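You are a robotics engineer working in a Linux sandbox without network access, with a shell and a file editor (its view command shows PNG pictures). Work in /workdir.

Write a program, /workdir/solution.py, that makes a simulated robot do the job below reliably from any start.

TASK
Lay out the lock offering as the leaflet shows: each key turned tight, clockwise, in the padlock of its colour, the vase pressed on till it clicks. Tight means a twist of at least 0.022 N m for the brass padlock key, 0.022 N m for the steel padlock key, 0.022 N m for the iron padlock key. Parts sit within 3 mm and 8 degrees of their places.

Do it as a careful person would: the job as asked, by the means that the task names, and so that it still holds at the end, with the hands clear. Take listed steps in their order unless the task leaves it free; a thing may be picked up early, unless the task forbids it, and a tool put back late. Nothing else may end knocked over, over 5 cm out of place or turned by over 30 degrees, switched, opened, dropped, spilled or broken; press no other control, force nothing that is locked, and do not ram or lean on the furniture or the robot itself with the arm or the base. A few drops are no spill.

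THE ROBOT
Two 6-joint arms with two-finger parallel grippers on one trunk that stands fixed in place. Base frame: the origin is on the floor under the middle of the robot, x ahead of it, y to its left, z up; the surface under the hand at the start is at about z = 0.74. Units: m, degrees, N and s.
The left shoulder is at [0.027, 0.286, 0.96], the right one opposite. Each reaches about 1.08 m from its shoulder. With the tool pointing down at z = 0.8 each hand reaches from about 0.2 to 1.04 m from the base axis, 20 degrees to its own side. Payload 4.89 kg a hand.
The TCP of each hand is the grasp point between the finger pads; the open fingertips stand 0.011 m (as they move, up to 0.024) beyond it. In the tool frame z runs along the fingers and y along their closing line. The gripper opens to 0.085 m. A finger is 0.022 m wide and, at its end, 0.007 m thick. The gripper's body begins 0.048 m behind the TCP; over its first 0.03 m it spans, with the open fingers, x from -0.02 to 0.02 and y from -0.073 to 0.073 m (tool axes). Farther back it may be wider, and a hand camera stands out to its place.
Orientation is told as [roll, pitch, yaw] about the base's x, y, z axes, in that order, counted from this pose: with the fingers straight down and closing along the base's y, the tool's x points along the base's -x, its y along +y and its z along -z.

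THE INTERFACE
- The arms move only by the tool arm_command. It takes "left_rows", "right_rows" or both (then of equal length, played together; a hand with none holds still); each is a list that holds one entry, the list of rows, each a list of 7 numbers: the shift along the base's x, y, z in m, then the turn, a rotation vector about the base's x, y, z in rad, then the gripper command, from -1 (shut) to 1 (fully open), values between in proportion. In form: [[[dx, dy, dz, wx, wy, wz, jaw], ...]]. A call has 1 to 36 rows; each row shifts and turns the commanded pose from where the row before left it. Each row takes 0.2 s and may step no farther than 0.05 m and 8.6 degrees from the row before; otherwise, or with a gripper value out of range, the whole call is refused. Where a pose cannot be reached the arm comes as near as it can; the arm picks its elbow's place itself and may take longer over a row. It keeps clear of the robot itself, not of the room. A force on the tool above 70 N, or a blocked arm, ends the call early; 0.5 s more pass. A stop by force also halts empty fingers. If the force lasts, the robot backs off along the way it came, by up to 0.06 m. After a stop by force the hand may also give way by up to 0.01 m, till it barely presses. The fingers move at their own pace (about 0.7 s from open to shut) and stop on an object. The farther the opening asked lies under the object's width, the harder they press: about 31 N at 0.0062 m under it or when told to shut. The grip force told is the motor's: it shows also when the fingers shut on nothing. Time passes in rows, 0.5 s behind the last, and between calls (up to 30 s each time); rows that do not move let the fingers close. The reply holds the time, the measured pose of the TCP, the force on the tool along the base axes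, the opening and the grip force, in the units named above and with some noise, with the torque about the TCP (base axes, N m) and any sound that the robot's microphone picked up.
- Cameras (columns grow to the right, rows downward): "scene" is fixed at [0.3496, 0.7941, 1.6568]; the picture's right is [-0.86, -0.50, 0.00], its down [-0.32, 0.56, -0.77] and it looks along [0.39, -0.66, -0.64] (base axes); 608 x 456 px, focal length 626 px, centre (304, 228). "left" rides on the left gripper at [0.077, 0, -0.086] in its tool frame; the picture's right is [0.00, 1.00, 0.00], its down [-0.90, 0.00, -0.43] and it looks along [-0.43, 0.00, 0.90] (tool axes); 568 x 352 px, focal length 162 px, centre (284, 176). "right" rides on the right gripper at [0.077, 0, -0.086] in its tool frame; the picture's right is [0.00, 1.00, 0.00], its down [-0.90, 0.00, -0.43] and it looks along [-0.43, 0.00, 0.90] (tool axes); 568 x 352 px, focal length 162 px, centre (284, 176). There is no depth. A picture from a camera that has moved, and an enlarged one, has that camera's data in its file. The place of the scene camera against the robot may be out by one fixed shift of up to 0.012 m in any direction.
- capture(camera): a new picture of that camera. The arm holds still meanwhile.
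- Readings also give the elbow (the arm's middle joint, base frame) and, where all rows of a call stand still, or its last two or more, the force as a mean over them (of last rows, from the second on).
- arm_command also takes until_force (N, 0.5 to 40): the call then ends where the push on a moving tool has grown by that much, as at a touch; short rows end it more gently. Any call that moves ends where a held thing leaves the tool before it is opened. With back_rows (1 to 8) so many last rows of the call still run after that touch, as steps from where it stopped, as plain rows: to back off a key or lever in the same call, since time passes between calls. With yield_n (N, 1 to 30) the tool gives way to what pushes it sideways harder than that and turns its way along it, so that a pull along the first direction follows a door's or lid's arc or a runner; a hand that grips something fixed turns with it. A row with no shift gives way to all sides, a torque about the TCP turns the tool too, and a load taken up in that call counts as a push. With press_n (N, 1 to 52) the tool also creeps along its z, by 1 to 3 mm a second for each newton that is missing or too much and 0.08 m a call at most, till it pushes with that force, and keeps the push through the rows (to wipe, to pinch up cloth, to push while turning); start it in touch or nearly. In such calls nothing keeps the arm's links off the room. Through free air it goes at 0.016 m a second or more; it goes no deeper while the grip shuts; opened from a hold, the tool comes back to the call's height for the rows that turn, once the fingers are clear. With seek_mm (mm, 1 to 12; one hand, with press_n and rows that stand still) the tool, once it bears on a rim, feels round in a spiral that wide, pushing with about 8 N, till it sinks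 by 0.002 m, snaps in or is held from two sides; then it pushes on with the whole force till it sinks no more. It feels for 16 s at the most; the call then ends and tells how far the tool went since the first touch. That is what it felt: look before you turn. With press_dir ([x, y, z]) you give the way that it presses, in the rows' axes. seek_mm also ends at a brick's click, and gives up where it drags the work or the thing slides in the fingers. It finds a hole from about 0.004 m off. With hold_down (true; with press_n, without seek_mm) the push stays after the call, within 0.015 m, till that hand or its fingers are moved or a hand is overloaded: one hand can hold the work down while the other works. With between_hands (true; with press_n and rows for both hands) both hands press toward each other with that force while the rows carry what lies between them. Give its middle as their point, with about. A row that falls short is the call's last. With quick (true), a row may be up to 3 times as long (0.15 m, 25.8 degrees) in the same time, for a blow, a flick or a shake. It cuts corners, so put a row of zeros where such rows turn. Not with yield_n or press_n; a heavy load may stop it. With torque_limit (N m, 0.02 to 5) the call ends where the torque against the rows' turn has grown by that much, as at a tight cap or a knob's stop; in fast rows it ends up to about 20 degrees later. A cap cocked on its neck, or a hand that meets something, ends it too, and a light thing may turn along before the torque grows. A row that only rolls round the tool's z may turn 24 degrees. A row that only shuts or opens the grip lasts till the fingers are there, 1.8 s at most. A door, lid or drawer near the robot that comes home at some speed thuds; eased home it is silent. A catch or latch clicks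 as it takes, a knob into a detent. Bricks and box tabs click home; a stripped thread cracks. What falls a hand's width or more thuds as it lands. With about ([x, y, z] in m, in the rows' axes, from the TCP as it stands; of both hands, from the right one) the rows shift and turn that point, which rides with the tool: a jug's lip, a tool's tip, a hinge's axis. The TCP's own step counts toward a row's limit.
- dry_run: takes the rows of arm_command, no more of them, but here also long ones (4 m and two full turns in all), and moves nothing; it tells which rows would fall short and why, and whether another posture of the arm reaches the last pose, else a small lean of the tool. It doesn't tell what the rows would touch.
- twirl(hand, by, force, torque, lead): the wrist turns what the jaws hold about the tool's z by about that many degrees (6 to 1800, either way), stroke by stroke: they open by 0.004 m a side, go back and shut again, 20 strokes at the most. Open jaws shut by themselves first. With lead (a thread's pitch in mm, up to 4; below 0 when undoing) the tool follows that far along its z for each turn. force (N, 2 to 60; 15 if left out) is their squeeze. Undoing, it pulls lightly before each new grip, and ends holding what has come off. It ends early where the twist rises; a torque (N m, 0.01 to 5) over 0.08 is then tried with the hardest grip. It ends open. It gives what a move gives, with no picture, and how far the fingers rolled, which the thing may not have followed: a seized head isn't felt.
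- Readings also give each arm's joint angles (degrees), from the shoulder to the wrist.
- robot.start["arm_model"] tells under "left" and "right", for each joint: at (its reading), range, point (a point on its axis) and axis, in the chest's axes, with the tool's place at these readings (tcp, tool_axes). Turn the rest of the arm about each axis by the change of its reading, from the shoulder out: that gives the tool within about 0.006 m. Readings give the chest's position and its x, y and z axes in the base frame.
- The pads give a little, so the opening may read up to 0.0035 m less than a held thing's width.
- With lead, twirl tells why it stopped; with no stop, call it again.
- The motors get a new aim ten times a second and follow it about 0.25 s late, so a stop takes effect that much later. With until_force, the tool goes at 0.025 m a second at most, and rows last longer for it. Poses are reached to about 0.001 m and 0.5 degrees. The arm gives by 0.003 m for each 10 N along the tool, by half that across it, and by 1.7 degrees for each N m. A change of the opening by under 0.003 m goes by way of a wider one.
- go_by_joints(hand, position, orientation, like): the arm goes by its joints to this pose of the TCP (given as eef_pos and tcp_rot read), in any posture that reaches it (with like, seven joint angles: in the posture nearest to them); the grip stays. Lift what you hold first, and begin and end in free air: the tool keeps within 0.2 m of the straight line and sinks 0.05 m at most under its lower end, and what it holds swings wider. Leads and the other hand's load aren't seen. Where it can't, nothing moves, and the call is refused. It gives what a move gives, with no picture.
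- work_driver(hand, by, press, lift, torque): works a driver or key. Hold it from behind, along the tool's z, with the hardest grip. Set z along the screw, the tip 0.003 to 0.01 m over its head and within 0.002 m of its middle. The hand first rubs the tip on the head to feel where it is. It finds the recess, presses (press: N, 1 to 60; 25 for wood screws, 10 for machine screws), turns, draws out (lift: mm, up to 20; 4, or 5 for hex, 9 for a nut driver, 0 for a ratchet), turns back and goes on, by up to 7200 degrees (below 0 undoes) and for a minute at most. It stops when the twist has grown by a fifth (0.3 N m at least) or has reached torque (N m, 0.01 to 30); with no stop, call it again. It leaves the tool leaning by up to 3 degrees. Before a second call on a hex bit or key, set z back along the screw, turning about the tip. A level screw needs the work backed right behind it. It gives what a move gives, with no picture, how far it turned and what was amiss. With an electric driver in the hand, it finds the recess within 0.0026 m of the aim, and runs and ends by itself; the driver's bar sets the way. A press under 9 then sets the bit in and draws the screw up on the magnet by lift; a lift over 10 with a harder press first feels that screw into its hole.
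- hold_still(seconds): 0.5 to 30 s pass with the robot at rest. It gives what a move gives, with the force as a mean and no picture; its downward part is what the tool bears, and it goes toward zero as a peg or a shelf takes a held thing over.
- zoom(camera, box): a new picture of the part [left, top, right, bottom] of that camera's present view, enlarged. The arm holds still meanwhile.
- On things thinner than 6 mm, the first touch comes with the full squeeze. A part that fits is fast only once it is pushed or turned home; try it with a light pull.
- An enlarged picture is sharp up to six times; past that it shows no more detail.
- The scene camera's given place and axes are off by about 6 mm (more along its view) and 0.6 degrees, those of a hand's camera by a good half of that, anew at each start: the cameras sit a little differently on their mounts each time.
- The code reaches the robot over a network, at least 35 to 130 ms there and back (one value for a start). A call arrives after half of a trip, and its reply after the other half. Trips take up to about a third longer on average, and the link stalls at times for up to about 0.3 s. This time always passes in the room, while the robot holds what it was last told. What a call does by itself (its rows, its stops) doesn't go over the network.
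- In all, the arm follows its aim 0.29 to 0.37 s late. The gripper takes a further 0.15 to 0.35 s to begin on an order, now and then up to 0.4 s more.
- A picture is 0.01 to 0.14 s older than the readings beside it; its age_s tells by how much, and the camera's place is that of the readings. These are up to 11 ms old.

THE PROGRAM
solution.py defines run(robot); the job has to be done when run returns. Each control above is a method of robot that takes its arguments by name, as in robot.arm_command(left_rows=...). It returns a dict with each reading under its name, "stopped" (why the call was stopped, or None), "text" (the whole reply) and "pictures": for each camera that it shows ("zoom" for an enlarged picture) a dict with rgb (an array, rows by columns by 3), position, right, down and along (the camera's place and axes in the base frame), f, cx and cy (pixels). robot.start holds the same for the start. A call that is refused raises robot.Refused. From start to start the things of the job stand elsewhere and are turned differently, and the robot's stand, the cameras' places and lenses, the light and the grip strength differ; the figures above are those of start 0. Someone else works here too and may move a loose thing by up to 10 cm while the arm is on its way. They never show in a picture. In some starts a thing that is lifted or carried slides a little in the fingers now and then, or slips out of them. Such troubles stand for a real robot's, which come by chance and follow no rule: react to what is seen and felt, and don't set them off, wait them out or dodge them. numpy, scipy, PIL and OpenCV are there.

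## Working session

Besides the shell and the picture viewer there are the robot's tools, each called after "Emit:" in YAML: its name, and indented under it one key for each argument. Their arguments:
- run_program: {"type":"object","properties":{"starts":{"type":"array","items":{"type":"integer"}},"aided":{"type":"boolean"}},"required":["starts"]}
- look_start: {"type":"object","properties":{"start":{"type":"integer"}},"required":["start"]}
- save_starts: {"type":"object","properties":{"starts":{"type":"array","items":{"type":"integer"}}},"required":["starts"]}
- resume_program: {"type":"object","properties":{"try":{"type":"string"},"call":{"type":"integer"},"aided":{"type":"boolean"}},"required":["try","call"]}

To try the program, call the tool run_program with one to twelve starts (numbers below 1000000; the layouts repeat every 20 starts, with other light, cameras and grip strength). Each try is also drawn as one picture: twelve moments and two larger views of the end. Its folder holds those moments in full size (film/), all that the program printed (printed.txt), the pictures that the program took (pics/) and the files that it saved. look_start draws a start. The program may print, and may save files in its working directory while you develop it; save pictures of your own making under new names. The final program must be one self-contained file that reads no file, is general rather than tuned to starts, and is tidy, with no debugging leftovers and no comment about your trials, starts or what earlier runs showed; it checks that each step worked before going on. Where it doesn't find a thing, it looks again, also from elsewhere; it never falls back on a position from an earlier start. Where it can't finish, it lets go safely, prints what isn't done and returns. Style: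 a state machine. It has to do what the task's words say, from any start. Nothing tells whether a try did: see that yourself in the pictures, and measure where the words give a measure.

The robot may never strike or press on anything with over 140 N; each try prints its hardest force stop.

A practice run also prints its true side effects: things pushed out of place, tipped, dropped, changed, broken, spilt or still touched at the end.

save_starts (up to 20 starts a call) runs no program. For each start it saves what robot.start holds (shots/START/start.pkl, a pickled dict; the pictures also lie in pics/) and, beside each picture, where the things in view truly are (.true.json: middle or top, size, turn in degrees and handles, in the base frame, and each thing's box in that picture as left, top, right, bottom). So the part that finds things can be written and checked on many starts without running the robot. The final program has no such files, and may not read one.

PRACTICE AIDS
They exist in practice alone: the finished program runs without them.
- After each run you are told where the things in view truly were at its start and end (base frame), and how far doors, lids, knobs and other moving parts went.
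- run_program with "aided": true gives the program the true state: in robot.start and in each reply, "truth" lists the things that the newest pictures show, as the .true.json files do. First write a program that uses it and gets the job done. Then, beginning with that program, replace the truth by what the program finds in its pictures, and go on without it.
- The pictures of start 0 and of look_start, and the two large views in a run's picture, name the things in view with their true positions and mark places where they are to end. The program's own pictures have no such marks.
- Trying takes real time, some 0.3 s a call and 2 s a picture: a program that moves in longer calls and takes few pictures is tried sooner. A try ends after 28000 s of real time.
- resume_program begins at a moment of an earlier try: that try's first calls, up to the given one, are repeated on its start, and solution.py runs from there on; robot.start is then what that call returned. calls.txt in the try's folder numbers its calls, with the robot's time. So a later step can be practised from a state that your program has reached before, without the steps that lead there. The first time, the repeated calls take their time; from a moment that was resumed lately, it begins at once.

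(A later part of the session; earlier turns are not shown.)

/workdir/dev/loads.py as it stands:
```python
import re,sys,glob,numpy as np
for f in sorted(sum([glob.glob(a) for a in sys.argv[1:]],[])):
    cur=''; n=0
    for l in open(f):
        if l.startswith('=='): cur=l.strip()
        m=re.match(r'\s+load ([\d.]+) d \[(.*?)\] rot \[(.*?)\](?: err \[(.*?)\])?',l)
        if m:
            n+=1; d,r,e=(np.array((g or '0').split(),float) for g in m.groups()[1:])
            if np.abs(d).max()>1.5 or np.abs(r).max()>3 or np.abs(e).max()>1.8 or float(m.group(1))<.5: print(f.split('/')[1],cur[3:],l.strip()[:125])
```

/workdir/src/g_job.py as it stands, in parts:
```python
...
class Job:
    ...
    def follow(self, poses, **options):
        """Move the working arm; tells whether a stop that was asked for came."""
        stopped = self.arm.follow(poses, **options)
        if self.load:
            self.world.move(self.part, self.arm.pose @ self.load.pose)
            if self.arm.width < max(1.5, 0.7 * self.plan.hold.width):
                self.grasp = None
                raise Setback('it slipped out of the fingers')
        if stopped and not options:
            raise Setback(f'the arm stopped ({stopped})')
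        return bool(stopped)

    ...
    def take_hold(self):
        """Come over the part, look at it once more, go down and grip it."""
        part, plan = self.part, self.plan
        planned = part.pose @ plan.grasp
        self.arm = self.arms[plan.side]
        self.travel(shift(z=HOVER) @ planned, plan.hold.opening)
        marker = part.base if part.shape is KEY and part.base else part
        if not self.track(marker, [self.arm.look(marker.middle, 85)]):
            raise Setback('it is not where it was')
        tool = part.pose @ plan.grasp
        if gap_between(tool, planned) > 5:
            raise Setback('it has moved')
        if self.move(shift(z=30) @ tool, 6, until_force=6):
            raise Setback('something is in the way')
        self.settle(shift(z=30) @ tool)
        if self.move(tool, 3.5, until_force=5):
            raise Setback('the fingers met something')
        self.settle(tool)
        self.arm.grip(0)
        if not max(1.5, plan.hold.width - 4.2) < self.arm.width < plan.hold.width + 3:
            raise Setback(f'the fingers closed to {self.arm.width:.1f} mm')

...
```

View /workdir/v/m.png

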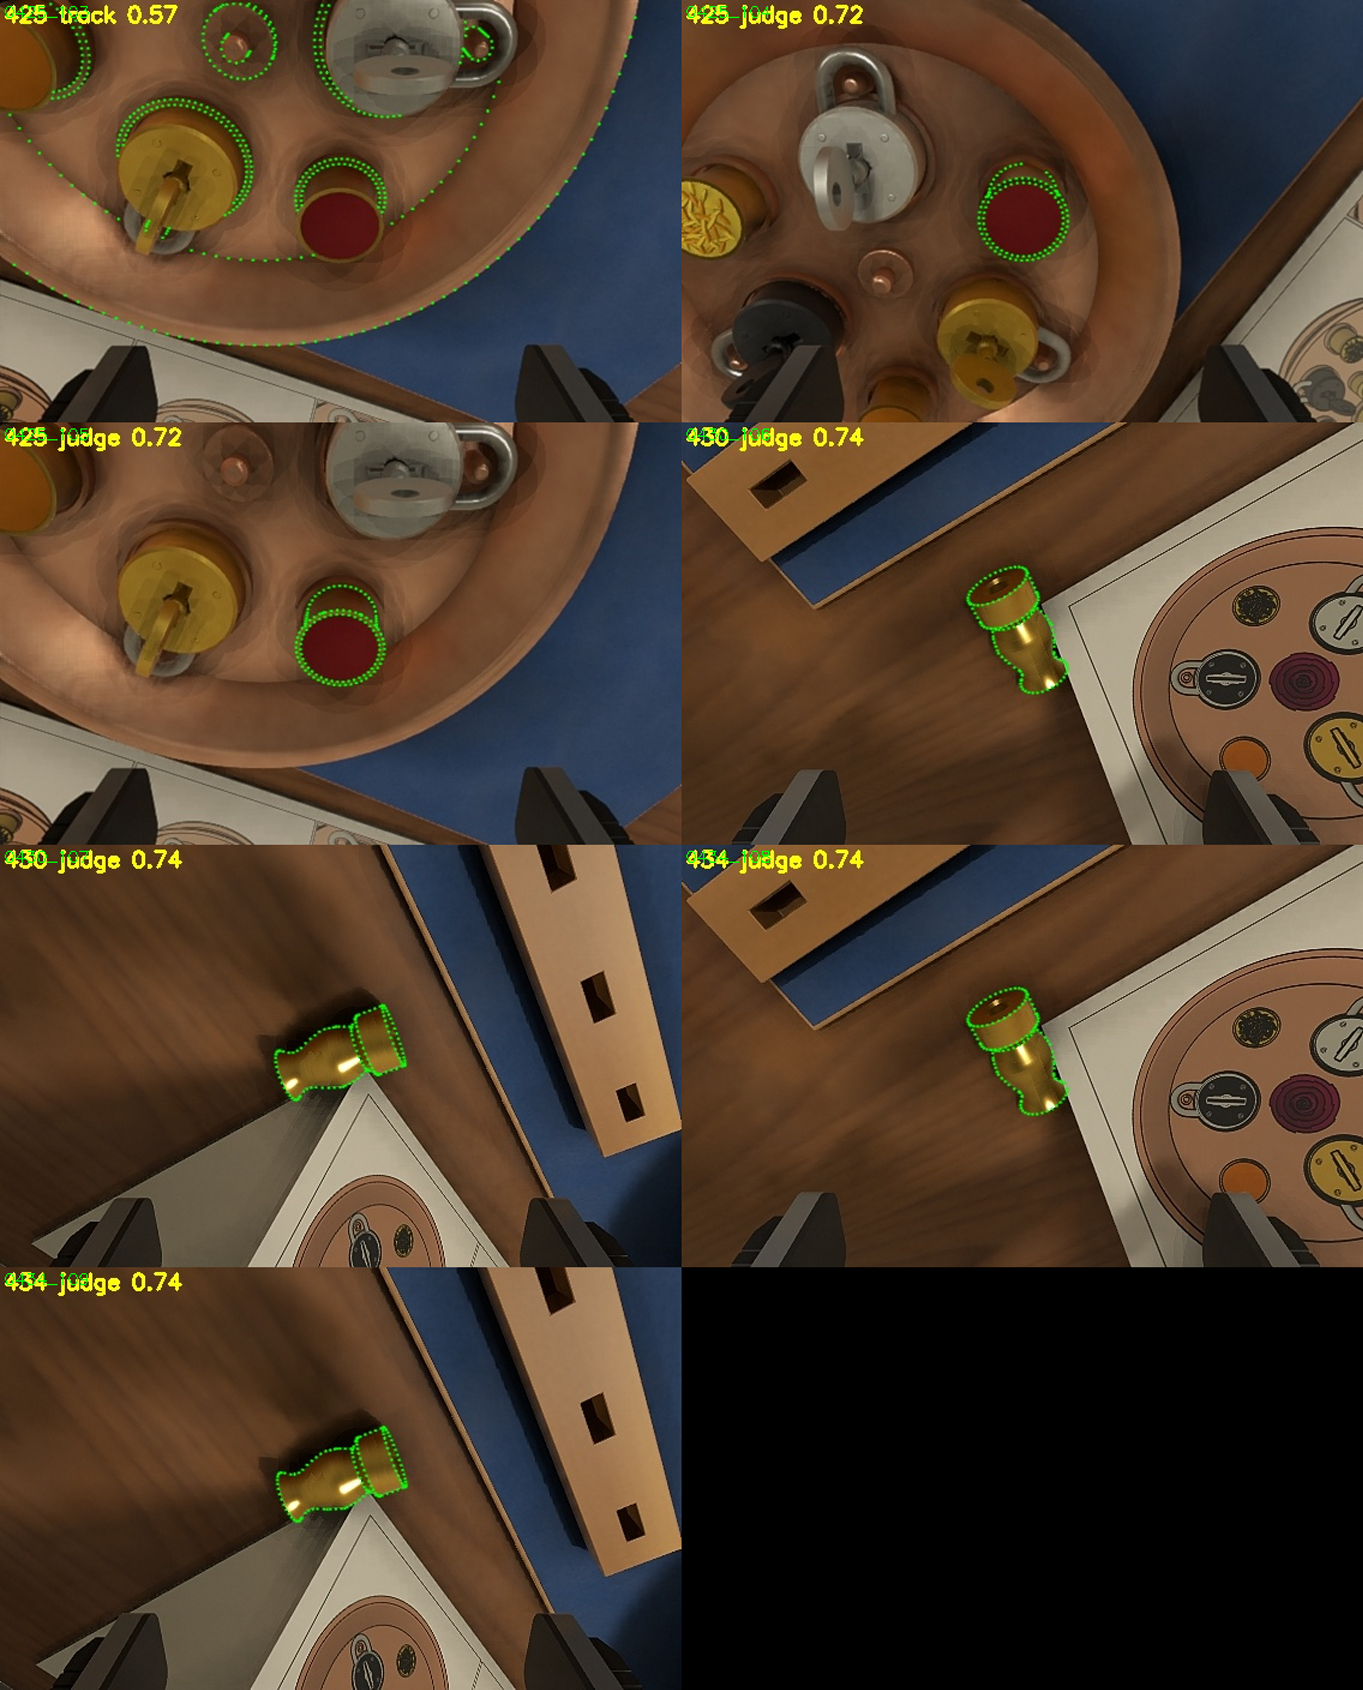

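```bash
cd /workdir; for r in 017 018 019 020; do for d in runs/${r}_start*; do f=$d/log.txt; [ -f $f ] || f=$d/printed.txt; echo "${d##*/}: $(grep -E "slipped|closed to|has moved|not where it was|met something" $f | grep -v "^[a-z ]*: not where" | sed 's/it slipped out of the fingers/SLIP/; s/the fingers closed to/closed/' | tr '\n' ';')"; done; done; python3 dev/loads.py 'runs/0[12]*/log.txt' | tail -40; cat src/d_view.py
```

```text
017_start5: steel padlock, pick: SLIP;
017_start9: 
018_start0: rice cup, pick: closed 0.0 mm;
018_start1: steel padlock, pick: closed 0.0 mm;
018_start2: 
018_start3: 
018_start4: rice cup, pick: closed 0.0 mm;
018_start6: 
018_start7: brass padlock, pick: closed 0.2 mm;steel key, tighten: it is not where it was;brass key, tighten: it is not where it was;
018_start8: 
019_start0: turmeric cup, pick: closed 0.1 mm;
019_start1: 
019_start10: steel padlock, pick: closed 0.0 mm;
019_start11: brass padlock, pick: closed 0.2 mm;
019_start12: 
019_start13: 
019_start4: 
019_start6: steel padlock, pick: closed 0.0 mm;
020_start14: steel padlock, pick: closed 0.2 mm;
020_start15: turmeric cup, pick: closed 0.2 mm;
020_start16: 
020_start17: brass padlock, pick: closed 0.0 mm;
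020_start18: 
020_start19: 
020_start2: steel padlock, pick: SLIP;steel padlock, bring: SLIP;rice cup, pick: closed 0.0 mm;
020_start3: steel padlock, pick: SLIP;kumkum cup, bring: SLIP;kumkum cup, pick: SLIP;
020_start7: 
018_start6 put #330 t=608 iron key load 0.49 d [-0.  -0.5 -0.2] rot [ 0.2 -0.  -0.3] err [-0.2 -0.6 -1.6] [iron padlock key yaw -119.0 tilt 1]
018_start7 put #411 t=742 iron key load 0.49 d [0.2 0.  0.1] rot [-0.3  0.2  0.6] err [ 0.9 -0.9 -0.1] [iron padlock key yaw -124.0 tilt 1]
018_start7 bring #560 t=1014 vase load 0.81 d [0.  0.1 1.7] rot [ 0.2  0.5 -0. ] err [-0.3  0.1  0.2] [brass bud vase yaw 13.0 tilt 1]
018_start7 bring #582 t=1061 rose load 0.77 d [-3.7 -0.1  6.3] rot [ 0.2  4.3 -0. ] err [ 0.8 -7.5 -5.5] [pink rose yaw 161.0 tilt 1]
018_start7 bring #582 t=1061 rose load 0.75 d [-0.4  0.1  0.1] rot [-0.3 -0.4  0.1] err [ 1.  -8.3 -5.2] [pink rose yaw 159.0 tilt 4]
018_start7 put #588 t=1066 rose load 0.84 d [-0.1  0.   0.3] rot [-0.1 -0.4  0. ] err [ 1.1 -8.2 -5.4] [pink rose yaw 161.0 tilt 3]
018_start7 put #588 t=1066 rose load 0.84 d [0.5 0.4 0. ] rot [-0.4  1.   0.2] err [ 1.5 -8.3 -5.5] [pink rose yaw 161.0 tilt 3]
018_start7 put #588 t=1066 rose load 0.84 d [-0.4 -0.6  0.1] rot [ 0.7 -0.6 -0.2] err [ 1.  -8.1 -5. ] [pink rose yaw 161.0 tilt 4]
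018_start8 bring #293 t=576 iron key load 0.63 d [ 1.6 -1.2  0.1] rot [ 1.6  3.1 -0.3] err [ 1.4 -0.3 -1.7] [iron padlock key yaw -119.0 tilt 3]
018_start8 bring #497 t=965 rose load 0.74 d [-4.3  0.2  6.7] rot [ 0.1  3.1 -0. ] err [-5.1  5.9 -4.7] [pink rose yaw 119.0 tilt 0]
018_start8 bring #497 t=965 rose load 0.81 d [ 1.2 -0.1 -0.2] rot [ 0.2  1.5 -0.1] err [-4.4  6.2 -4.6] [pink rose yaw 106.0 tilt 3]
018_start8 put #503 t=970 rose load 0.80 d [0.4 0.4 0. ] rot [-0.3  0.5  0.1] err [-3.1  6.7 -5. ] [pink rose yaw 99.0 tilt 5]
018_start8 put #503 t=970 rose load 0.81 d [-0.1 -0.4 -0.1] rot [ 0.4  0.1 -0.2] err [-3.8  6.9 -5.3] [pink rose yaw 99.0 tilt 5]
018_start8 put #503 t=970 rose load 0.80 d [-0.   0.5  0. ] rot [-0.5  0.1  0.2] err [-3.6  7.3 -4.7] [pink rose yaw 99.0 tilt 5]
019_start0 bring #645 t=1191 rose load 0.71 d [0.1 0.8 0.2] rot [-0.2  3.4  0.1] err [-2.2  2.   0. ] [pink rose yaw 36.0 tilt 1]
019_start1 put #492 t=923 rose load 0.87 d [ 1.3  0.2 -0.7] rot [-0.1  4.3  0. ] err [-0.4 -1.5  0.4] [pink rose yaw -171.0 tilt 2]
019_start10 put #495 t=895 turmeric cup load 0.61 d [-0.2 -0.2  0.4] rot [-0. -0. -0.] err [ 0.6  0.1 -1.9] [turmeric cup yaw 33.0 tilt 0]
019_start10 put #495 t=895 turmeric cup load 0.66 d [-0.7  0.6  0.4] rot [-0.2 -0.2 -0. ] err [-0.5  1.2 -2.3] [turmeric cup yaw 33.0 tilt 0]
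019_start10 bring #641 t=1146 rose load 0.71 d [ 3.2 -0.5 -0.8] rot [ 1.   2.2 -0.3] err [0.3 1.  0.1] [pink rose yaw -145.0 tilt 1]
019_start10 put #646 t=1152 rose load 0.70 d [-1.6  0.2 -1.5] rot [-0.7 -2.4  0.2] err [0.4 1.  2. ] [pink rose yaw -153.0 tilt 2]
019_start11 put #223 t=430 steel key load 0.48 d [ 0.4 -0.  -0.2] rot [ 0.2  0.6 -0.7] err [ 1.7  0.9 -0.6] [steel padlock key yaw -60.0 tilt 1]
019_start13 put #261 t=488 brass key load 0.67 d [-0.2 -0.2  0. ] rot [ 0.  -0.4  0.2] err [1.9 0.3 0.2] [brass padlock key yaw 180.0 tilt 2]
019_start4 bring #460 t=911 kumkum cup load 0.80 d [ 0.6  0.  -0. ] rot [-0.   4.2 -0.1] err [-0.2  0.2  0.2] [kumkum cup yaw 5.0 tilt 89]
019_start4 put #562 t=1109 rose load 0.73 d [ 0.4  0.  -0.2] rot [ 0.2  0.8 -0.1] err [-0.9 -1.   1.9] [pink rose yaw 80.0 tilt 2]
019_start6 put #214 t=397 steel key load 0.50 d [ 1.4 -2.5 -0.7] rot [ 3.9  2.6 -0.8] err [ 0.2  0.1 -1. ] [steel padlock key yaw -60.0 tilt 4]
020_start14 bring #290 t=542 brass key load 0.59 d [ 1.3 -0.6 -0.3] rot [-0.   3.2 -0.1] err [ 0.1  1.7 -1.4] [brass padlock key yaw -1.0 tilt 1]
020_start15 bring #332 t=599 iron key load 0.65 d [ 1.9 -0.8 -0.2] rot [ 0.7  3.9 -0.2] err [ 0.4 -0.7 -1. ] [iron padlock key yaw -119.0 tilt 2]
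020_start17 bring #201 t=366 steel key load 0.59 d [ 2.4  1.1 -0.6] rot [-1.3  5.1  0.6] err [ 1.3  0.4 -0.8] [steel padlock key yaw -61.0 tilt 3]
020_start17 bring #383 t=706 iron key load 0.65 d [ 1.1 -0.6  0.2] rot [ 0.5  3.4 -0.1] err [ 0.9 -0.5 -0.7] [iron padlock key yaw -121.0 tilt 2]
020_start18 bring #176 t=328 steel key load 0.57 d [ 0.5 -2.1 -1.4] rot [ 3.7  2.  -0.7] err [ 0.7  1.1 -1.2] [steel padlock key yaw -60.0 tilt 5]
020_start19 put #176 t=344 steel key load 0.51 d [ 1.6  0.4 -0.6] rot [-0.1  1.9  0.4] err [ 0.2  0.3 -0.8] [steel padlock key yaw -60.0 tilt 2]
020_start19 bring #305 t=599 iron key load 0.65 d [ 1.  -2.  -0.4] rot [ 4.2  2.8 -0.9] err [ 1.1 -1.1 -1.5] [iron padlock key yaw -119.0 tilt 5]
020_start19 bring #411 t=799 turmeric cup load 0.88 d [-0.4  1.5  9.4] rot [-2.3 -0.5 -0. ] err [ 0.5 -0.5 -1. ] [turmeric cup yaw 18.0 tilt 3]
020_start2 put #221 t=404 steel key load 0.53 d [ 0.7 -1.7 -1.1] rot [ 3.2  2.6 -1. ] err [ 0.6  0.9 -0.9] [steel padlock key yaw -61.0 tilt 4]
020_start2 bring #413 t=780 kumkum cup load 0.84 d [0.4 0.6 2.4] rot [-0.2 -0.3 -0. ] err [-0.3 -0.2  0.6] [kumkum cup yaw -20.0 tilt 0]
020_start3 put #183 t=326 brass padlock load 0.76 d [-0.9  0.2  1.2] rot [ 0.4 -3.1  3.7] err [-0.5  0.3 -0.2] [brass padlock yaw -4.0 tilt 4]
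020_start3 put #233 t=419 steel key load 0.42 d [-1.7  0.1  1. ] rot [-0.1 -1.2  1.1] err [ 0.9  1.2 -1.2] [steel padlock key yaw -60.0 tilt 1]
020_start3 bring #304 t=554 brass key load 0.61 d [ 1.7 -0.3 -0.3] rot [ 1.   3.3 -0. ] err [-0.1  0.6 -1. ] [brass padlock key yaw 0.0 tilt 4]
020_start7 bring #189 t=345 steel key load 0.55 d [ 1.2  0.4 -0.2] rot [ 0.7  2.4 -0.4] err [ 0.3  0.8 -1.9] [steel padlock key yaw -62.0 tilt 1]
020_start7 put #342 t=620 iron key load 0.49 d [ 0.6  0.5 -0.2] rot [-0.7  0.3  0.2] err [ 0.1 -0.9 -0.8] [iron padlock key yaw -122.0 tilt 0]
# --------------------------------------------------------------------------- pictures

def sample(image, pixels):
    """Bilinear samples of an image at pixel places of shape (rows, columns, 2)."""
    return cv2.remap(image, pixels.astype(np.float32), None, cv2.INTER_LINEAR,
                     borderMode=cv2.BORDER_REPLICATE)


def edge_field(rgb, blur=0.8):
    """Per pixel: the three entries of the colour gradient's tensor, and the brightness."""
    smooth = cv2.GaussianBlur(rgb, (0, 0), blur)
    du, dv = (cv2.Scharr(smooth, -1, *order, scale=1 / 32) for order in ((1, 0), (0, 1)))
    light = np.sqrt((cv2.GaussianBlur(rgb, (0, 0), 2.0) ** 2).sum(axis=-1)) + 30
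    return np.dstack([(du * du).sum(axis=-1), (du * dv).sum(axis=-1), (dv * dv).sum(axis=-1), light])


def slope_across(field, nu, nv):
    """The colour gradient along a normal; it fades for edges that run another way."""
    uu, uv, vv = field[..., 0], field[..., 1], field[..., 2]
    across = nu * nu * uu + 2 * nu * nv * uv + nv * nv * vv
    return np.sqrt((across - 4 * (uu + vv - across)).clip(0))


def edge_strength(slope, light):
    contrast = slope / light
    return contrast ** 2 / (contrast ** 2 + 0.018 ** 2)


class View:
    """A picture from a hand camera, with what may stand in the way in it."""

    def __init__(self, picture, nominal, arm):
        self.rgb = np.asarray(picture['rgb'], np.float32)
        self.size = np.array(self.rgb.shape[1::-1])
        self.focal, self.centre = picture['f'], np.array([picture['cx'], picture['cy']]) - 0.5
        self.nominal, self.arm = nominal, arm
        self.tool = nominal @ inverse(CAMERA_MOUNT)
        self.screens = [Body(hand_shape(round(arm.width)), self.tool)]
        self.pictures, self.fields = {None: self.rgb}, {}

    def picture(self, tints=None):
        if tints not in self.pictures:
            self.pictures[tints] = tints(self.rgb)
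        return self.pictures[tints]

    def field(self, tints=None):
        if tints not in self.fields:
            self.fields[tints] = edge_field(self.picture(tints))
        return self.fields[tints]

    @property
    def pose(self):
        return self.nominal @ self.arm.mount_error

    @property
    def eye(self):
        return self.pose[:3, 3]

    def project(self, points):
        pose = self.pose
        seen = (points - pose[:3, 3]) @ pose[:3, :3]
        return self.centre + self.focal * seen[..., :2] / seen[..., 2:].clip(1e-3)

    def pixel_size(self, point):
        return (point - self.eye) @ self.pose[:3, 2] / self.focal

    def on_level(self, pixels, height):
        """Where the rays through the pixels meet a level plane."""
        rays = np.insert((pixels - self.centre) / self.focal, 2, 1, axis=-1) @ self.pose[:3, :3].T
        return self.eye + rays * (height - self.eye[2]) / rays[..., 2:].clip(None, -1e-3)

    def shows(self, points, others=(), border=2):
        pixels = self.project(points)
        shown = np.all((pixels > border) & (pixels < self.size - 1 - border), axis=-1)
        for body in (*self.screens, *others):
            if shown.any():
                shown[shown] = ~body.hides(points[shown], self.eye)
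        return shown

    def outline(self, body, others=()):
        """A body's edge samples in sight, with their pixels, their normals in the picture, the
        directions in space that these stand for, and the pixels to a millimetre along them."""
        edges = body.edges(self.eye)
        edges = edges[self.shows(edges[:, :3], others)]
        points, tangents = edges[:, :3], edges[:, 3:6]
        pixels = self.project(points)
        normals = unit(self.project(points + 0.1 * tangents) - pixels)[:, ::-1] * [-1, 1]
        aside = np.cross(tangents, unit(points - self.eye))
        weights = edges[:, 6] * np.linalg.norm(aside, axis=1)
        aside = unit(aside)
        scale = np.sum((self.project(points + 0.1 * aside) - pixels) * normals, axis=1) / 0.1
        return points, weights, pixels, normals, aside * np.sign(scale)[:, None], np.abs(scale)

    def edges_near(self, pixels, normals, reach, tints):
        """Offsets and strengths of the picture's edges along each normal."""
        steps = np.arange(-reach - 1, reach + 2)
        field = sample(self.field(tints), pixels[:, None] + steps[:, None] * normals[:, None])
        slope = slope_across(field, normals[:, :1], normals[:, 1:])
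        before, here, after = slope[:, :-2], slope[:, 1:-1], slope[:, 2:]
        peak = (here > before) & (here >= after)
        bend = np.where(peak, 2 * here - before - after, np.inf)
        return (steps[1:-1] + 0.5 * (after - before) / bend,
                peak * edge_strength(here, field[:, 1:-1, 3]))

    def colours(self, points):
        return sample(self.rgb, self.project(points)[None])[0]

    def overhead(self, centre, reach, cell, tints=None):
        """The picture as it lies on the level plane through centre: x to the right, y downward."""
        count = int(reach / cell)
        steps = np.arange(-count, count + 1) * cell
        points = centre + np.dstack([*np.meshgrid(steps, steps), np.zeros((len(steps),) * 2)])
        blur = max(0.3, 0.45 * cell / self.pixel_size(centre))
        return sample(cv2.GaussianBlur(self.picture(tints), (0, 0), blur), self.project(points)), points

    def cover(self, solids, grow):
        """Mask of the pixels that posed solids cover, grown by so many pixels."""
        mask = np.zeros(self.rgb.shape[:2], np.uint8)
        frame = np.float32([(0, 0), (1, 0), (1, 1), (0, 1)] * self.size)
        for pose, solid in solids:
            points = carry(pose, solid.skin())
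            depth = (points - self.eye) @ self.pose[:3, 2] - 20
            front, back = depth > 0, depth <= 0
            share = depth[front, None] / (depth[front, None] - depth[back])
            cuts = points[front, None] + share[..., None] * (points[back] - points[front, None])
            pixels = self.project(np.vstack([points[front], cuts.reshape(-1, 3)]))
            if len(pixels) > 2:
                area, shown = cv2.intersectConvexConvex(cv2.convexHull(np.float32(pixels)), frame)
                if area > 0:
                    cv2.fillConvexPoly(mask, np.rint(shown).astype(np.int32), 1)
        return cv2.dilate(mask, np.ones((2 * grow + 1,) * 2)) > 0


# --------------------------------------------------------------------------- fitting shapes

FREE = (30, 30, 10, 25, 25, 45)     # how far a fit may go: along x, y, z and about x, y, z
RESTING = (10, 10, 2, 10, 10, 20)
LEVEL = (30, 30, 0.3, 0.3, 0.3, 45)
STANDING = (30, 30, 0.01, 0.01, 0.01, 45)
MOUNT_SPREAD = (2.5, 2.5, 6, 0.3, 0.3, 0.3)
COARSE, FINE = (2.5, 1.6, 1.0, 0.5, 0.3, 0.2), (1.2, 0.6, 0.3, 0.2)


def nudged(pose, step, about):
    return shift(*step[:3]) @ turn_about(about, step[3:]) @ pose


def matches(body, view, others, tolerance):
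    """Edge samples of a body with the picture's edges that may belong to them, in millimetres."""
    points, weights, pixels, normals, aside, scale = view.outline(body, others)
    if len(points) < 8:
        return None
    width = max(tolerance * (2.5 if body.shape.tints else 1), 0.7 / np.median(scale))
    offsets, strengths = view.edges_near(pixels, normals, int(2.5 * width * np.median(scale)) + 1,
                                         body.shape.tints)
    return points, weights, aside, offsets / scale[:, None], strengths, width


def effects(points, aside, about, axes):
    """How far small shifts and turns in the given axes move edge samples sideways."""
    return np.c_[aside @ axes, np.radians(np.cross(points - about, aside)) @ axes]


def fit(body, views, spread=FREE, others=(), tolerances=FINE, axes=np.eye(3), calibrate=False):
    """Move a body till its edges lie on those of the pictures.
    With calibrate, the camera's place on the hand is found along with it."""
    stiffness = 1 / np.square(np.r_[spread, MOUNT_SPREAD if calibrate else ()])
    body, gone = Body(body.shape, body.pose), np.zeros(len(stiffness))
    for tolerance in tolerances:
        middle, terms = body.middle, []
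        for view in views:
            match = matches(body, view, others, tolerance)
            if match:
                points, weights, aside, *edges = match
                effect = effects(points, aside, middle, axes)
                if calibrate:
                    effect = np.c_[effect, -effects(points, aside, view.eye, view.pose[:3, :3])]
                terms.append((effect, weights, *edges))
        step = np.zeros(len(stiffness))
        for _ in range(8):
            normal, pull = np.diag(stiffness), -stiffness * gone
            for effect, weights, offsets, strengths, width in terms:
                misses = (offsets - (effect @ step)[:, None]) / width
                belief = strengths * np.exp(-0.5 * misses ** 2)
                belief *= (weights / (belief.sum(axis=1) + 0.3) / (2 * width) ** 2)[:, None]
                normal += effect.T @ (effect * belief.sum(axis=1, keepdims=True))
                pull += effect.T @ (belief * offsets).sum(axis=1)
            step = np.linalg.solve(normal, pull)
        gone += step
        body.pose = nudged(body.pose, np.r_[axes @ step[:3], axes @ step[3:6]], middle)
        if calibrate:
            arm = views[0].arm
            arm.mount_error = arm.mount_error @ nudged(IDENTITY, step[6:], np.zeros(3))
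    return body


def evidence(body, views, others=(), tolerance=0.35):
    """How much of a body's edges the pictures bear out, and how much of them is in sight."""
    found = total = 0.0
    for view in views:
        match = matches(body, view, others, tolerance)
        if match:
            _, weights, _, offsets, strengths, width = match
            found += weights @ (strengths * np.exp(-0.5 * (offsets / width) ** 2)).max(axis=1)
            total += weights.sum()
    return found, total


def support(body, views, others=(), tolerance=0.35):
    """The share of a body's edges in sight that the pictures bear out."""
    found, total = evidence(body, views, others, tolerance)
    return found / max(total, 20.0)


def merit(body, views, others=(), tolerance=0.35):
    """A measure to compare poses by: edges that are borne out count for it, the others against it."""
    found, total = evidence(body, views, others, tolerance)
    return found - 0.4 * total


def best_fit(bodies, views, spread=FREE, others=(), **options):
    """The best of the fits from several first guesses, and its support."""
    fits = [fit(body, views, spread, others, **options) for body in bodies]
    scores = [support(body, views, others) for body in fits]
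    return fits[int(np.argmax(scores))], max(scores)


def standing_solids(bodies):
    """The posed solids that stand in front of the board's felt and the dish's bowl."""
    return [(body.pose, solid) for body in bodies
            for solid in body.shape.solids[body.shape in (BOARD, DISH):]]


def scan(view, bodies, reach, cell, others=()):
    """Slide each body up to reach over its level; gives the bodies at their best places, best first."""
    ways = 12
    centre = np.mean([body.middle for body in bodies], axis=0)
    outlines = []
    for body in bodies:
        edges = body.edges(view.eye)
        edges = edges[::len(edges) // 120 + 1]
        places, ahead = (view.on_level(view.project(edges[:, :3] + s * edges[:, 3:6]), centre[2])[:, :2]
                         for s in (0, 0.1))
        way = np.arctan2(*(ahead - places).T[::-1]) / np.pi + 0.5
        outlines.append((np.rint((places - centre[:2]) / cell).astype(int),
                         np.rint(way * ways).astype(int) % ways, edges[:, 6]))
    room, span = max(np.abs(cells).max() for cells, _, _ in outlines), int(reach / cell)
    picture, points = view.overhead(centre, (room + span + 0.5) * cell, cell, bodies[0].shape.tints)
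    field = edge_field(picture, 0.6)
    pixels = view.project(points)
    inside = np.all((pixels > 1) & (pixels < view.size - 2), axis=-1)
    inside &= sample(view.cover(standing_solids([*view.screens, *others]), 3).astype(np.uint8), pixels) == 0
    maps = np.array([cv2.dilate(inside * edge_strength(
        slope_across(field, np.cos(angle), np.sin(angle)), 1.5 * field[..., 3]), np.ones((3, 3)))
        for angle in np.arange(ways) * np.pi / ways], np.float32)
    windows = np.lib.stride_tricks.sliding_window_view(
        maps - 0.7 * maps.mean(axis=0), (2 * span + 1,) * 2, axis=(1, 2))
    found = []
    for body, (cells, way, weights) in zip(bodies, outlines):
        scores = np.tensordot((weights / weights.sum()).astype(np.float32),
                              windows[way, room + cells[:, 1], room + cells[:, 0]], 1)
        scores = cv2.GaussianBlur(scores, (3, 3), 0)
        row, column = np.unravel_index(np.argmax(scores), scores.shape)
        moved = shift((column - span) * cell, (row - span) * cell) @ body.pose
        found.append((scores.max(), Body(body.shape, moved)))
    return [body for _, body in sorted(found, key=lambda entry: -entry[0])]
```

```bash
cd /workdir; grep -n -B12 -A8 "slipped" runs/020_start3/log.txt | grep -E "plan|slipped|stop=|TRUTH|==|load" | cut -c1-250; grep -n -B12 -A8 "slipped" runs/020_start2/log.txt | grep -E "plan|slipped|stop=|TRUTH|==|load" | cut -c1-250; grep -h "plan " runs/019*/log.txt runs/020*/log.txt | awk '{print $6}' | sort | uniq -c
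```

```text
26-== prepare #73 t=144 steel padlock
27-   plan left cost 1.1 hold 14.5,4,0.0,40 lean 17 swing 0 to (661.2,156.1,767.2) yaw 119.9 tilt 0.0 cpu 0.3
28-== pick #73 t=144 steel padlock
30-   TRUTH steel padlock [0.532, 0.342, 0.751] y178.0 t17 -> [0.522, 0.335, 0.749] y172.0 t0
31-   #85 stop=stopped in row 10 (left hand): the held thing left the tool; the commanded  heard=None F=[0.0, -0.8, 0.3] M=[0.03, 0.0, 0.0] z=0.8462 w=0.0001
32:steel padlock, pick: it slipped out of the fingers
33-== recover #85 t=167 steel padlock
34-== verify #86 t=168 steel padlock
38-== prepare #90 t=174 steel padlock
39-   plan left cost 0.8 hold 14.5,4,0.0,40 lean 0 swing 0 to (661.2,156.1,767.2) yaw 119.9 tilt 0.0 cpu 0.2
40-== pick #90 t=174 steel padlock
236-== verify #449 t=834 turmeric cup
241-== prepare #453 t=840 kumkum cup
242-   plan left cost 0.0 hold 23,12,0.0,29.6 lean 0 swing 0 to (713.1,173.1,767.0) yaw 60.1 tilt 0.3 cpu 1.6
243-== pick #453 t=840 kumkum cup
246-== bring #470 t=873 kumkum cup
247-   #471 stop=stopped in row 9 (left hand): the held thing left the tool; the commanded p heard=None F=[-0.3, -0.6, 0.9] M=[0.02, -0.02, 0.01] z=0.8673 w=0.0001
248:kumkum cup, bring: it slipped out of the fingers
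249-== recover #471 t=876 kumkum cup
250-== verify #472 t=877 kumkum cup
291-   #552 stop=stopped in row 10 (left hand): the force on the tool changed by as much as  heard=None F=[-0.3, 0.2, 0.1] M=[-0.03, 0.01, -0.02] z=0.8008 w=0.0293
292-== verify #554 t=1019 rice cup
297-== prepare #558 t=1025 kumkum cup
298-   plan left cost 6.3 hold 23,7,0.0,29.6 lean 33 swing 0 to (490.0,0.0,740.0) yaw 0.0 tilt 0.0 cpu 0.5
299-== pick #558 t=1025 kumkum cup
301-   TRUTH kumkum cup [0.455, 0.167, 0.754] y158.0 t85 -> [0.45, 0.174, 0.754] y163.0 t0
302-   #575 stop=stopped in row 10 (left hand): the held thing left the tool; the commanded  heard=None F=[-0.7, -0.1, -0.3] M=[0.02, 0.01, -0.03] z=0.8383 w=0.0001
303:kumkum cup, pick: it slipped out of the fingers
304-== recover #575 t=1054 kumkum cup
305-== verify #576 t=1056 kumkum cup
309-== prepare #580 t=1064 kumkum cup
310-   plan left cost 0.0 hold 23,12,0.0,29.6 lean 0 swing 0 to (713.2,172.9,766.7) yaw 60.1 tilt 0.0 cpu 1.6
311-== pick #580 t=1064 kumkum cup
59-   #137 stop=stopped in row 11 (right hand): the force on the tool changed by as much as heard=None F=[-1.0, 0.3, -0.1] M=[0.02, 0.02, 0.01] z=0.7998 w=0.0392
60-== verify #139 t=253 iron padlock
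65-== prepare #143 t=260 steel padlock
66-   plan left cost 1.5 hold 14.5,4,0.0,40 lean 26 swing 0 to (617.4,66.9,767.1) yaw 118.7 tilt 0.1 cpu 0.2
67-== pick #143 t=260 steel padlock
69-   TRUTH steel padlock [0.722, 0.294, 0.759] y-139.0 t25 -> [0.724, 0.312, 0.75] y-122.0 t3
70-   #151 stop=stopped in row 10 (left hand): the held thing left the tool; the commanded  heard=None F=[-0.7, -0.4, 0.0] M=[-0.04, 0.03, 0.02] z=0.8475 w=0.0
71:steel padlock, pick: it slipped out of the fingers
72-== recover #151 t=278 steel padlock
73-== verify #152 t=280 steel padlock
77-== prepare #156 t=287 steel padlock
78-   plan left cost 0.8 hold 14.5,4,0.0,40 lean 3 swing 0 to (617.4,66.9,767.1) yaw 118.7 tilt 0.1 cpu 0.2
79-== pick #156 t=287 steel padlock
82-== bring #167 t=310 steel padlock
83-   #168 stop=stopped in row 9 (left hand): the held thing left the tool; the commanded p heard=None F=[0.7, 0.1, -0.2] M=[0.0, 0.02, 0.0] z=0.8501 w=0.0
84:steel padlock, bring: it slipped out of the fingers
85-== recover #168 t=312 steel padlock
86-== verify #169 t=314 steel padlock
90-== prepare #173 t=319 steel padlock
91-   plan left cost 0.8 hold 14.5,4,0.0,40 lean 3 swing 0 to (617.4,66.9,767.1) yaw 118.7 tilt 0.1 cpu 0.2
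92-== pick #173 t=319 steel padlock
    101 14.5,4,0.0,40
     53 23,12,0.0,29.6
      1 23,4,0.0,29.6
     11 23,7,0.0,29.6
     16 23,8,0.0,21
     50 34.0,7,0.0,24.6
     62 34.0,9,0.0,4
     16 43,12,0.0,35.6
```

```bash
cd /workdir; cat src/a_geom.py
```

```text
"""Lay out the lock offering: three padlocks, their keys, three cups, the vase and the rose.

Lengths are in millimetres, angles in degrees, and poses are 4x4 matrices in the base frame.
The hand cameras find things by fitting the outlines of simple solid models to their pictures;
the same models keep the hands clear of them.
"""
import itertools
from collections import Counter
from dataclasses import dataclass, field
from enum import Enum, auto
from functools import lru_cache

import cv2
import numpy as np
from scipy.optimize import linear_sum_assignment
from scipy.spatial.transform import Rotation

# --------------------------------------------------------------------------- geometry

X, Y, Z = np.eye(3)
IDENTITY = np.eye(4)


def shift(x=0.0, y=0.0, z=0.0):
    pose = np.eye(4)
    pose[:3, 3] = x, y, z
    return pose


def turn(axis, degrees=1.0):
    """Rotation about an axis through the origin, by its length times the angle."""
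    pose = np.eye(4)
    pose[:3, :3] = cv2.Rodrigues(np.radians(degrees) * np.asarray(axis, float))[0]
    return pose


def turn_about(point, axis, degrees=1.0):
    return shift(*point) @ turn(axis, degrees) @ shift(*-np.asarray(point))


def carry(pose, points):
    return np.asarray(points) @ pose[:3, :3].T + pose[:3, 3]


def inverse(pose):
    return np.linalg.inv(pose)


def unit(vectors):
    return vectors / (np.linalg.norm(vectors, axis=-1, keepdims=True) + 1e-12)


def wrap(degrees, period=360.0):
    return (degrees + period / 2) % period - period / 2


def angle_between(a, b):
    return np.degrees(np.arccos(np.clip(np.sum(unit(a) * unit(b), axis=-1), -1, 1)))


def yaw_of(pose):
    return np.degrees(np.arctan2(pose[1, 0] - pose[0, 1], pose[0, 0] + pose[1, 1]))


def tilt_of(pose):
    return angle_between(pose[..., :3, 2], Z)


def rotation_between(a, b):
    """Rotation vector, in degrees and base axes, that takes pose a to pose b."""
    return Rotation.from_matrix(b[:3, :3] @ a[:3, :3].T).as_rotvec(degrees=True)


def gap_between(a, b):
    return np.linalg.norm(a[:3, 3] - b[:3, 3])


def ring(radius, height, spacing=2.0, centre=(0.0, 0.0)):
    """Closed polyline round a level circle."""
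    phi = np.linspace(0, 2 * np.pi, max(12, int(2 * np.pi * radius / spacing)) + 1)
    return np.c_[centre[0] + radius * np.cos(phi), centre[1] + radius * np.sin(phi),
                 np.full_like(phi, height)]


def edge_rows(points, tangents, weights):
    """Edge samples as rows of point, tangent and weight."""
    return np.c_[points, unit(tangents), np.broadcast_to(weights, len(points))]


def circle_edges(radius, height, weight, spacing=2.0, centre=(0.0, 0.0)):
    points = ring(radius, height, spacing, centre)[:-1]
    return edge_rows(points, np.cross(Z, points - [*centre, 0]), weight)


def line_edges(start, end, weight, spacing=2.0):
    start, end = np.array(start, float), np.array(end, float)
    count = max(1, round(np.linalg.norm(end - start) / spacing))
    along = (np.arange(count)[:, None] + 0.5) / count
    return edge_rows(start + along * (end - start), np.tile(end - start, (count, 1)), weight)


def carry_edges(pose, edges):
    return np.c_[carry(pose, edges[:, :3]), edges[:, 3:6] @ pose[:3, :3].T, edges[:, 6]]


NO_EDGES = np.zeros((0, 7))


class Solid:
    """A piece of a shape. It tells the distance to it and the edges that an eye sees on it."""

    def __init__(self, frame, low, high):
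        self.frame, self.unframe = frame, inverse(frame)
        self.low, self.high = np.array(low, float), np.array(high, float)

    def distance(self, points):
        return self.local_distance(carry(self.unframe, points))

    def edges(self, eye):
        return carry_edges(self.frame, self.local_edges(carry(self.unframe, eye)))

    def corners(self):
        return carry(self.frame, list(itertools.product(*zip(self.low, self.high))))

    def skin(self):
        """Points whose hull is the solid's."""
        return self.corners()

    def hides(self, points, eye):
        """Which points it hides from the eye."""
        start = carry(self.unframe, points)
        ray = carry(self.unframe, eye) - start + 1e-9
        a, b = (self.low - start) / ray, (self.high - start) / ray
        enter = np.minimum(a, b).max(axis=1).clip(0)
        leave = np.maximum(a, b).min(axis=1).clip(None, 1)
        hidden = leave > enter
        if hidden.any():
            steps = np.linspace(0.01, 0.99, 16)
            along = enter[hidden, None] + (leave - enter)[hidden, None] * steps
            probes = start[hidden, None] + along[..., None] * ray[hidden, None]
            hidden[hidden] = (self.local_distance(probes) < -0.2).any(axis=1)
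        return hidden


class Lathe(Solid):
    """A solid of revolution. Its outline runs from the bottom round the outside to the top,
    in points of radius, height and the weight of the crease that shows there."""
    CELL, BORDER = 0.2, 16.0

    def __init__(self, outline, frame=IDENTITY, limb=1.0, spacing=2.0):
        outline = np.array(outline, float)
        widest, bottom, top = outline[:, 0].max(), outline[:, 1].min(), outline[:, 1].max()
        super().__init__(frame, (-widest, -widest, bottom), (widest, widest, top))
        self.origin = np.array([0.0, bottom - self.BORDER])
        self.extent = np.array([widest, top + self.BORDER - bottom]) + self.BORDER
        self.grid = self.distance_grid(outline[:, :2])
        self.creases = np.vstack([NO_EDGES] + [circle_edges(r, z, weight, spacing)
                                               for r, z, weight in outline if weight])
        self.flanks = np.vstack([NO_EDGES] + [
            line_edges((a[0], 0, a[1]), (b[0], 0, b[1]), limb, spacing)
            for a, b in zip(outline, outline[1:]) if limb and b[1] - a[1] > 1.2])
        bends = [np.zeros((0, 11))]
        for a, b, c in zip(outline, outline[1:], outline[2:]):
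            before, after = (b - a)[:2], (c - b)[:2]
            if limb and not b[2] and before[0] * after[1] > before[1] * after[0]:
                edges = circle_edges(b[0], b[1], limb, spacing)
                bends.append(np.c_[edges, np.tile([*before, *after], (len(edges), 1))])
        self.bends, self.outline = np.vstack(bends), outline

    def skin(self):
        return carry(self.frame, np.vstack([ring(r, z, r / 3) for r, z, _ in self.outline if r]))

    def distance_grid(self, outline):
        r, z = np.meshgrid(*[np.arange(0, e + self.CELL, self.CELL) for e in self.extent],
                           indexing='ij')
        cells = np.stack([r + 1e-6, z + 1e-6], -1) + self.origin
        nearest, inside = np.full(r.shape, np.inf), np.zeros(r.shape, bool)
        for a, b in zip(outline, outline[1:]):
            along = np.clip((cells - a) @ (b - a) / ((b - a) @ (b - a)), 0, 1)
            foot = a + along[..., None] * (b - a)
            nearest = np.minimum(nearest, np.linalg.norm(cells - foot, axis=-1))
            if a[1] != b[1]:
                share = (cells[..., 1] - a[1]) / (b[1] - a[1])
                inside ^= (share >= 0) & (share < 1) & (cells[..., 0] < a[0] + share * (b - a)[0])
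        return np.where(inside, -nearest, nearest)

    def local_distance(self, points):
        r, z = np.hypot(points[..., 0], points[..., 1]), points[..., 2] - self.origin[1]
        near_r, near_z = np.minimum(r, self.extent[0]), np.clip(z, 0, self.extent[1])
        cells = np.rint(near_r / self.CELL).astype(int), np.rint(near_z / self.CELL).astype(int)
        return self.grid[cells] + 0.7 * np.hypot(r - near_r, z - near_z)

    def local_edges(self, eye):
        sight = eye - self.bends[:, :3]
        outward = sight[:, 0] * self.bends[:, 4] - sight[:, 1] * self.bends[:, 3]
        facing = self.bends[:, [8, 10]] * outward[:, None] - self.bends[:, [7, 9]] * sight[:, 2:]
        edges = [self.creases, self.bends[facing.prod(axis=1) < 0, :7]]
        r, _, z, dr, _, dz, weight = self.flanks.T
        cosine = (r + dr / dz * (eye[2] - z)) / (np.hypot(eye[0], eye[1]) + 1e-9)
        for side in (-1, 1):
            phi = np.arctan2(eye[1], eye[0]) + side * np.arccos(np.clip(cosine, -1, 1))
            c, s = np.cos(phi), np.sin(phi)
            edges.append(np.c_[r * c, r * s, z, dr * c, dr * s, dz, weight][np.abs(cosine) < 1])
        return np.vstack(edges)


class Block(Solid):
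    """A box; the weights are those of its top, upright and bottom edges."""

    def __init__(self, low, high, weights=(0, 0, 0), frame=IDENTITY, spacing=2.0):
        super().__init__(frame, low, high)
        edges = [NO_EDGES]
        for a, b in itertools.combinations(itertools.product(*zip(low, high)), 2):
            weight = weights[1 if a[2] != b[2] else 0 if a[2] == high[2] else 2]
            if weight and np.count_nonzero(np.subtract(a, b)) == 1:
                edges.append(line_edges(a, b, weight, spacing))
        self.creases = np.vstack(edges)

    def local_distance(self, points):
        out = np.maximum(self.low - points, points - self.high)
        return np.linalg.norm(out.clip(0), axis=-1) + out.max(axis=-1).clip(None, 0)

    def local_edges(self, eye):
        return self.creases


class Hoop(Solid):
    """A round wire bent to a U: legs along x from start to the bend's centre at the origin."""

    def __init__(self, start, bend, wire, frame, weight):
        out = bend + wire
        super().__init__(frame, (start, -out, -wire), (out, out, wire))
        self.start, self.bend, self.wire = start, bend, wire
        arc = circle_edges(bend, 0, weight)
        self.spine = np.vstack([arc[arc[:, 0] > 0]] + [
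            line_edges((start, y, 0), (0, y, 0), weight) for y in (-bend, bend)])

    def skin(self):
        return carry(self.frame, np.vstack([self.spine[::2, :3] + side * self.wire * axis
                                            for axis in (X, Y, Z) for side in (-1, 1)]))

    def local_distance(self, points):
        x, y, z = np.moveaxis(points, -1, 0)
        across = np.hypot(x.clip(0), y) - self.bend
        return np.sqrt(across ** 2 + z ** 2 + (self.start - x).clip(0) ** 2) - self.wire

    def local_edges(self, eye):
        aside = self.wire * unit(np.cross(self.spine[:, 3:6], eye - self.spine[:, :3]))
        return np.vstack([np.c_[self.spine[:, :3] + side * aside, self.spine[:, 3:]]
                          for side in (-1, 1)])


class Shape:
    """Solids with marks on their surface. The patch shows the shape's colour, it looks the same
    in symmetry turns about z, it may rest at the tilts in rests, and tints picks its colours out."""

    def __init__(self, name, solids, marks=(), patch=None, symmetry=1, rests=(0,), tints=None):
        self.name, self.solids, self.patch = name, solids, patch
        self.symmetry, self.rests, self.tints = symmetry, rests, tints
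        self.marks = np.vstack([NO_EDGES, *marks])
        corners = np.vstack([solid.corners() for solid in solids])
        self.low, self.high = corners.min(axis=0), corners.max(axis=0)
        self.middle = (self.low + self.high) / 2
        self.skin = np.vstack([solid.skin() for solid in solids])

    def distance(self, points):
        return np.min([solid.distance(points) for solid in self.solids], axis=0)

    def hides(self, points, eye):
        return np.any([solid.hides(points, eye) for solid in self.solids], axis=0)

    def edges(self, eye):
        """The edge samples that the eye sees, both in the shape's own frame."""
        edges = np.vstack([self.marks] + [solid.edges(eye) for solid in self.solids])
        return edges[~self.hides(edges[:, :3], eye)]


@dataclass(eq=False)
class Body:
    """A shape at a pose."""
    shape: Shape
    pose: np.ndarray

    @property
    def middle(self):
        return carry(self.pose, self.shape.middle)

    @property
    def skin(self):
        return carry(self.pose, self.shape.skin)

    def distance(self, points):
        return self.shape.distance(carry(inverse(self.pose), points))

    def hides(self, points, eye):
        back = inverse(self.pose)
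        return self.shape.hides(carry(back, points), carry(back, eye))

    def edges(self, eye):
        return carry_edges(self.pose, self.shape.edges(carry(inverse(self.pose), eye)))
```

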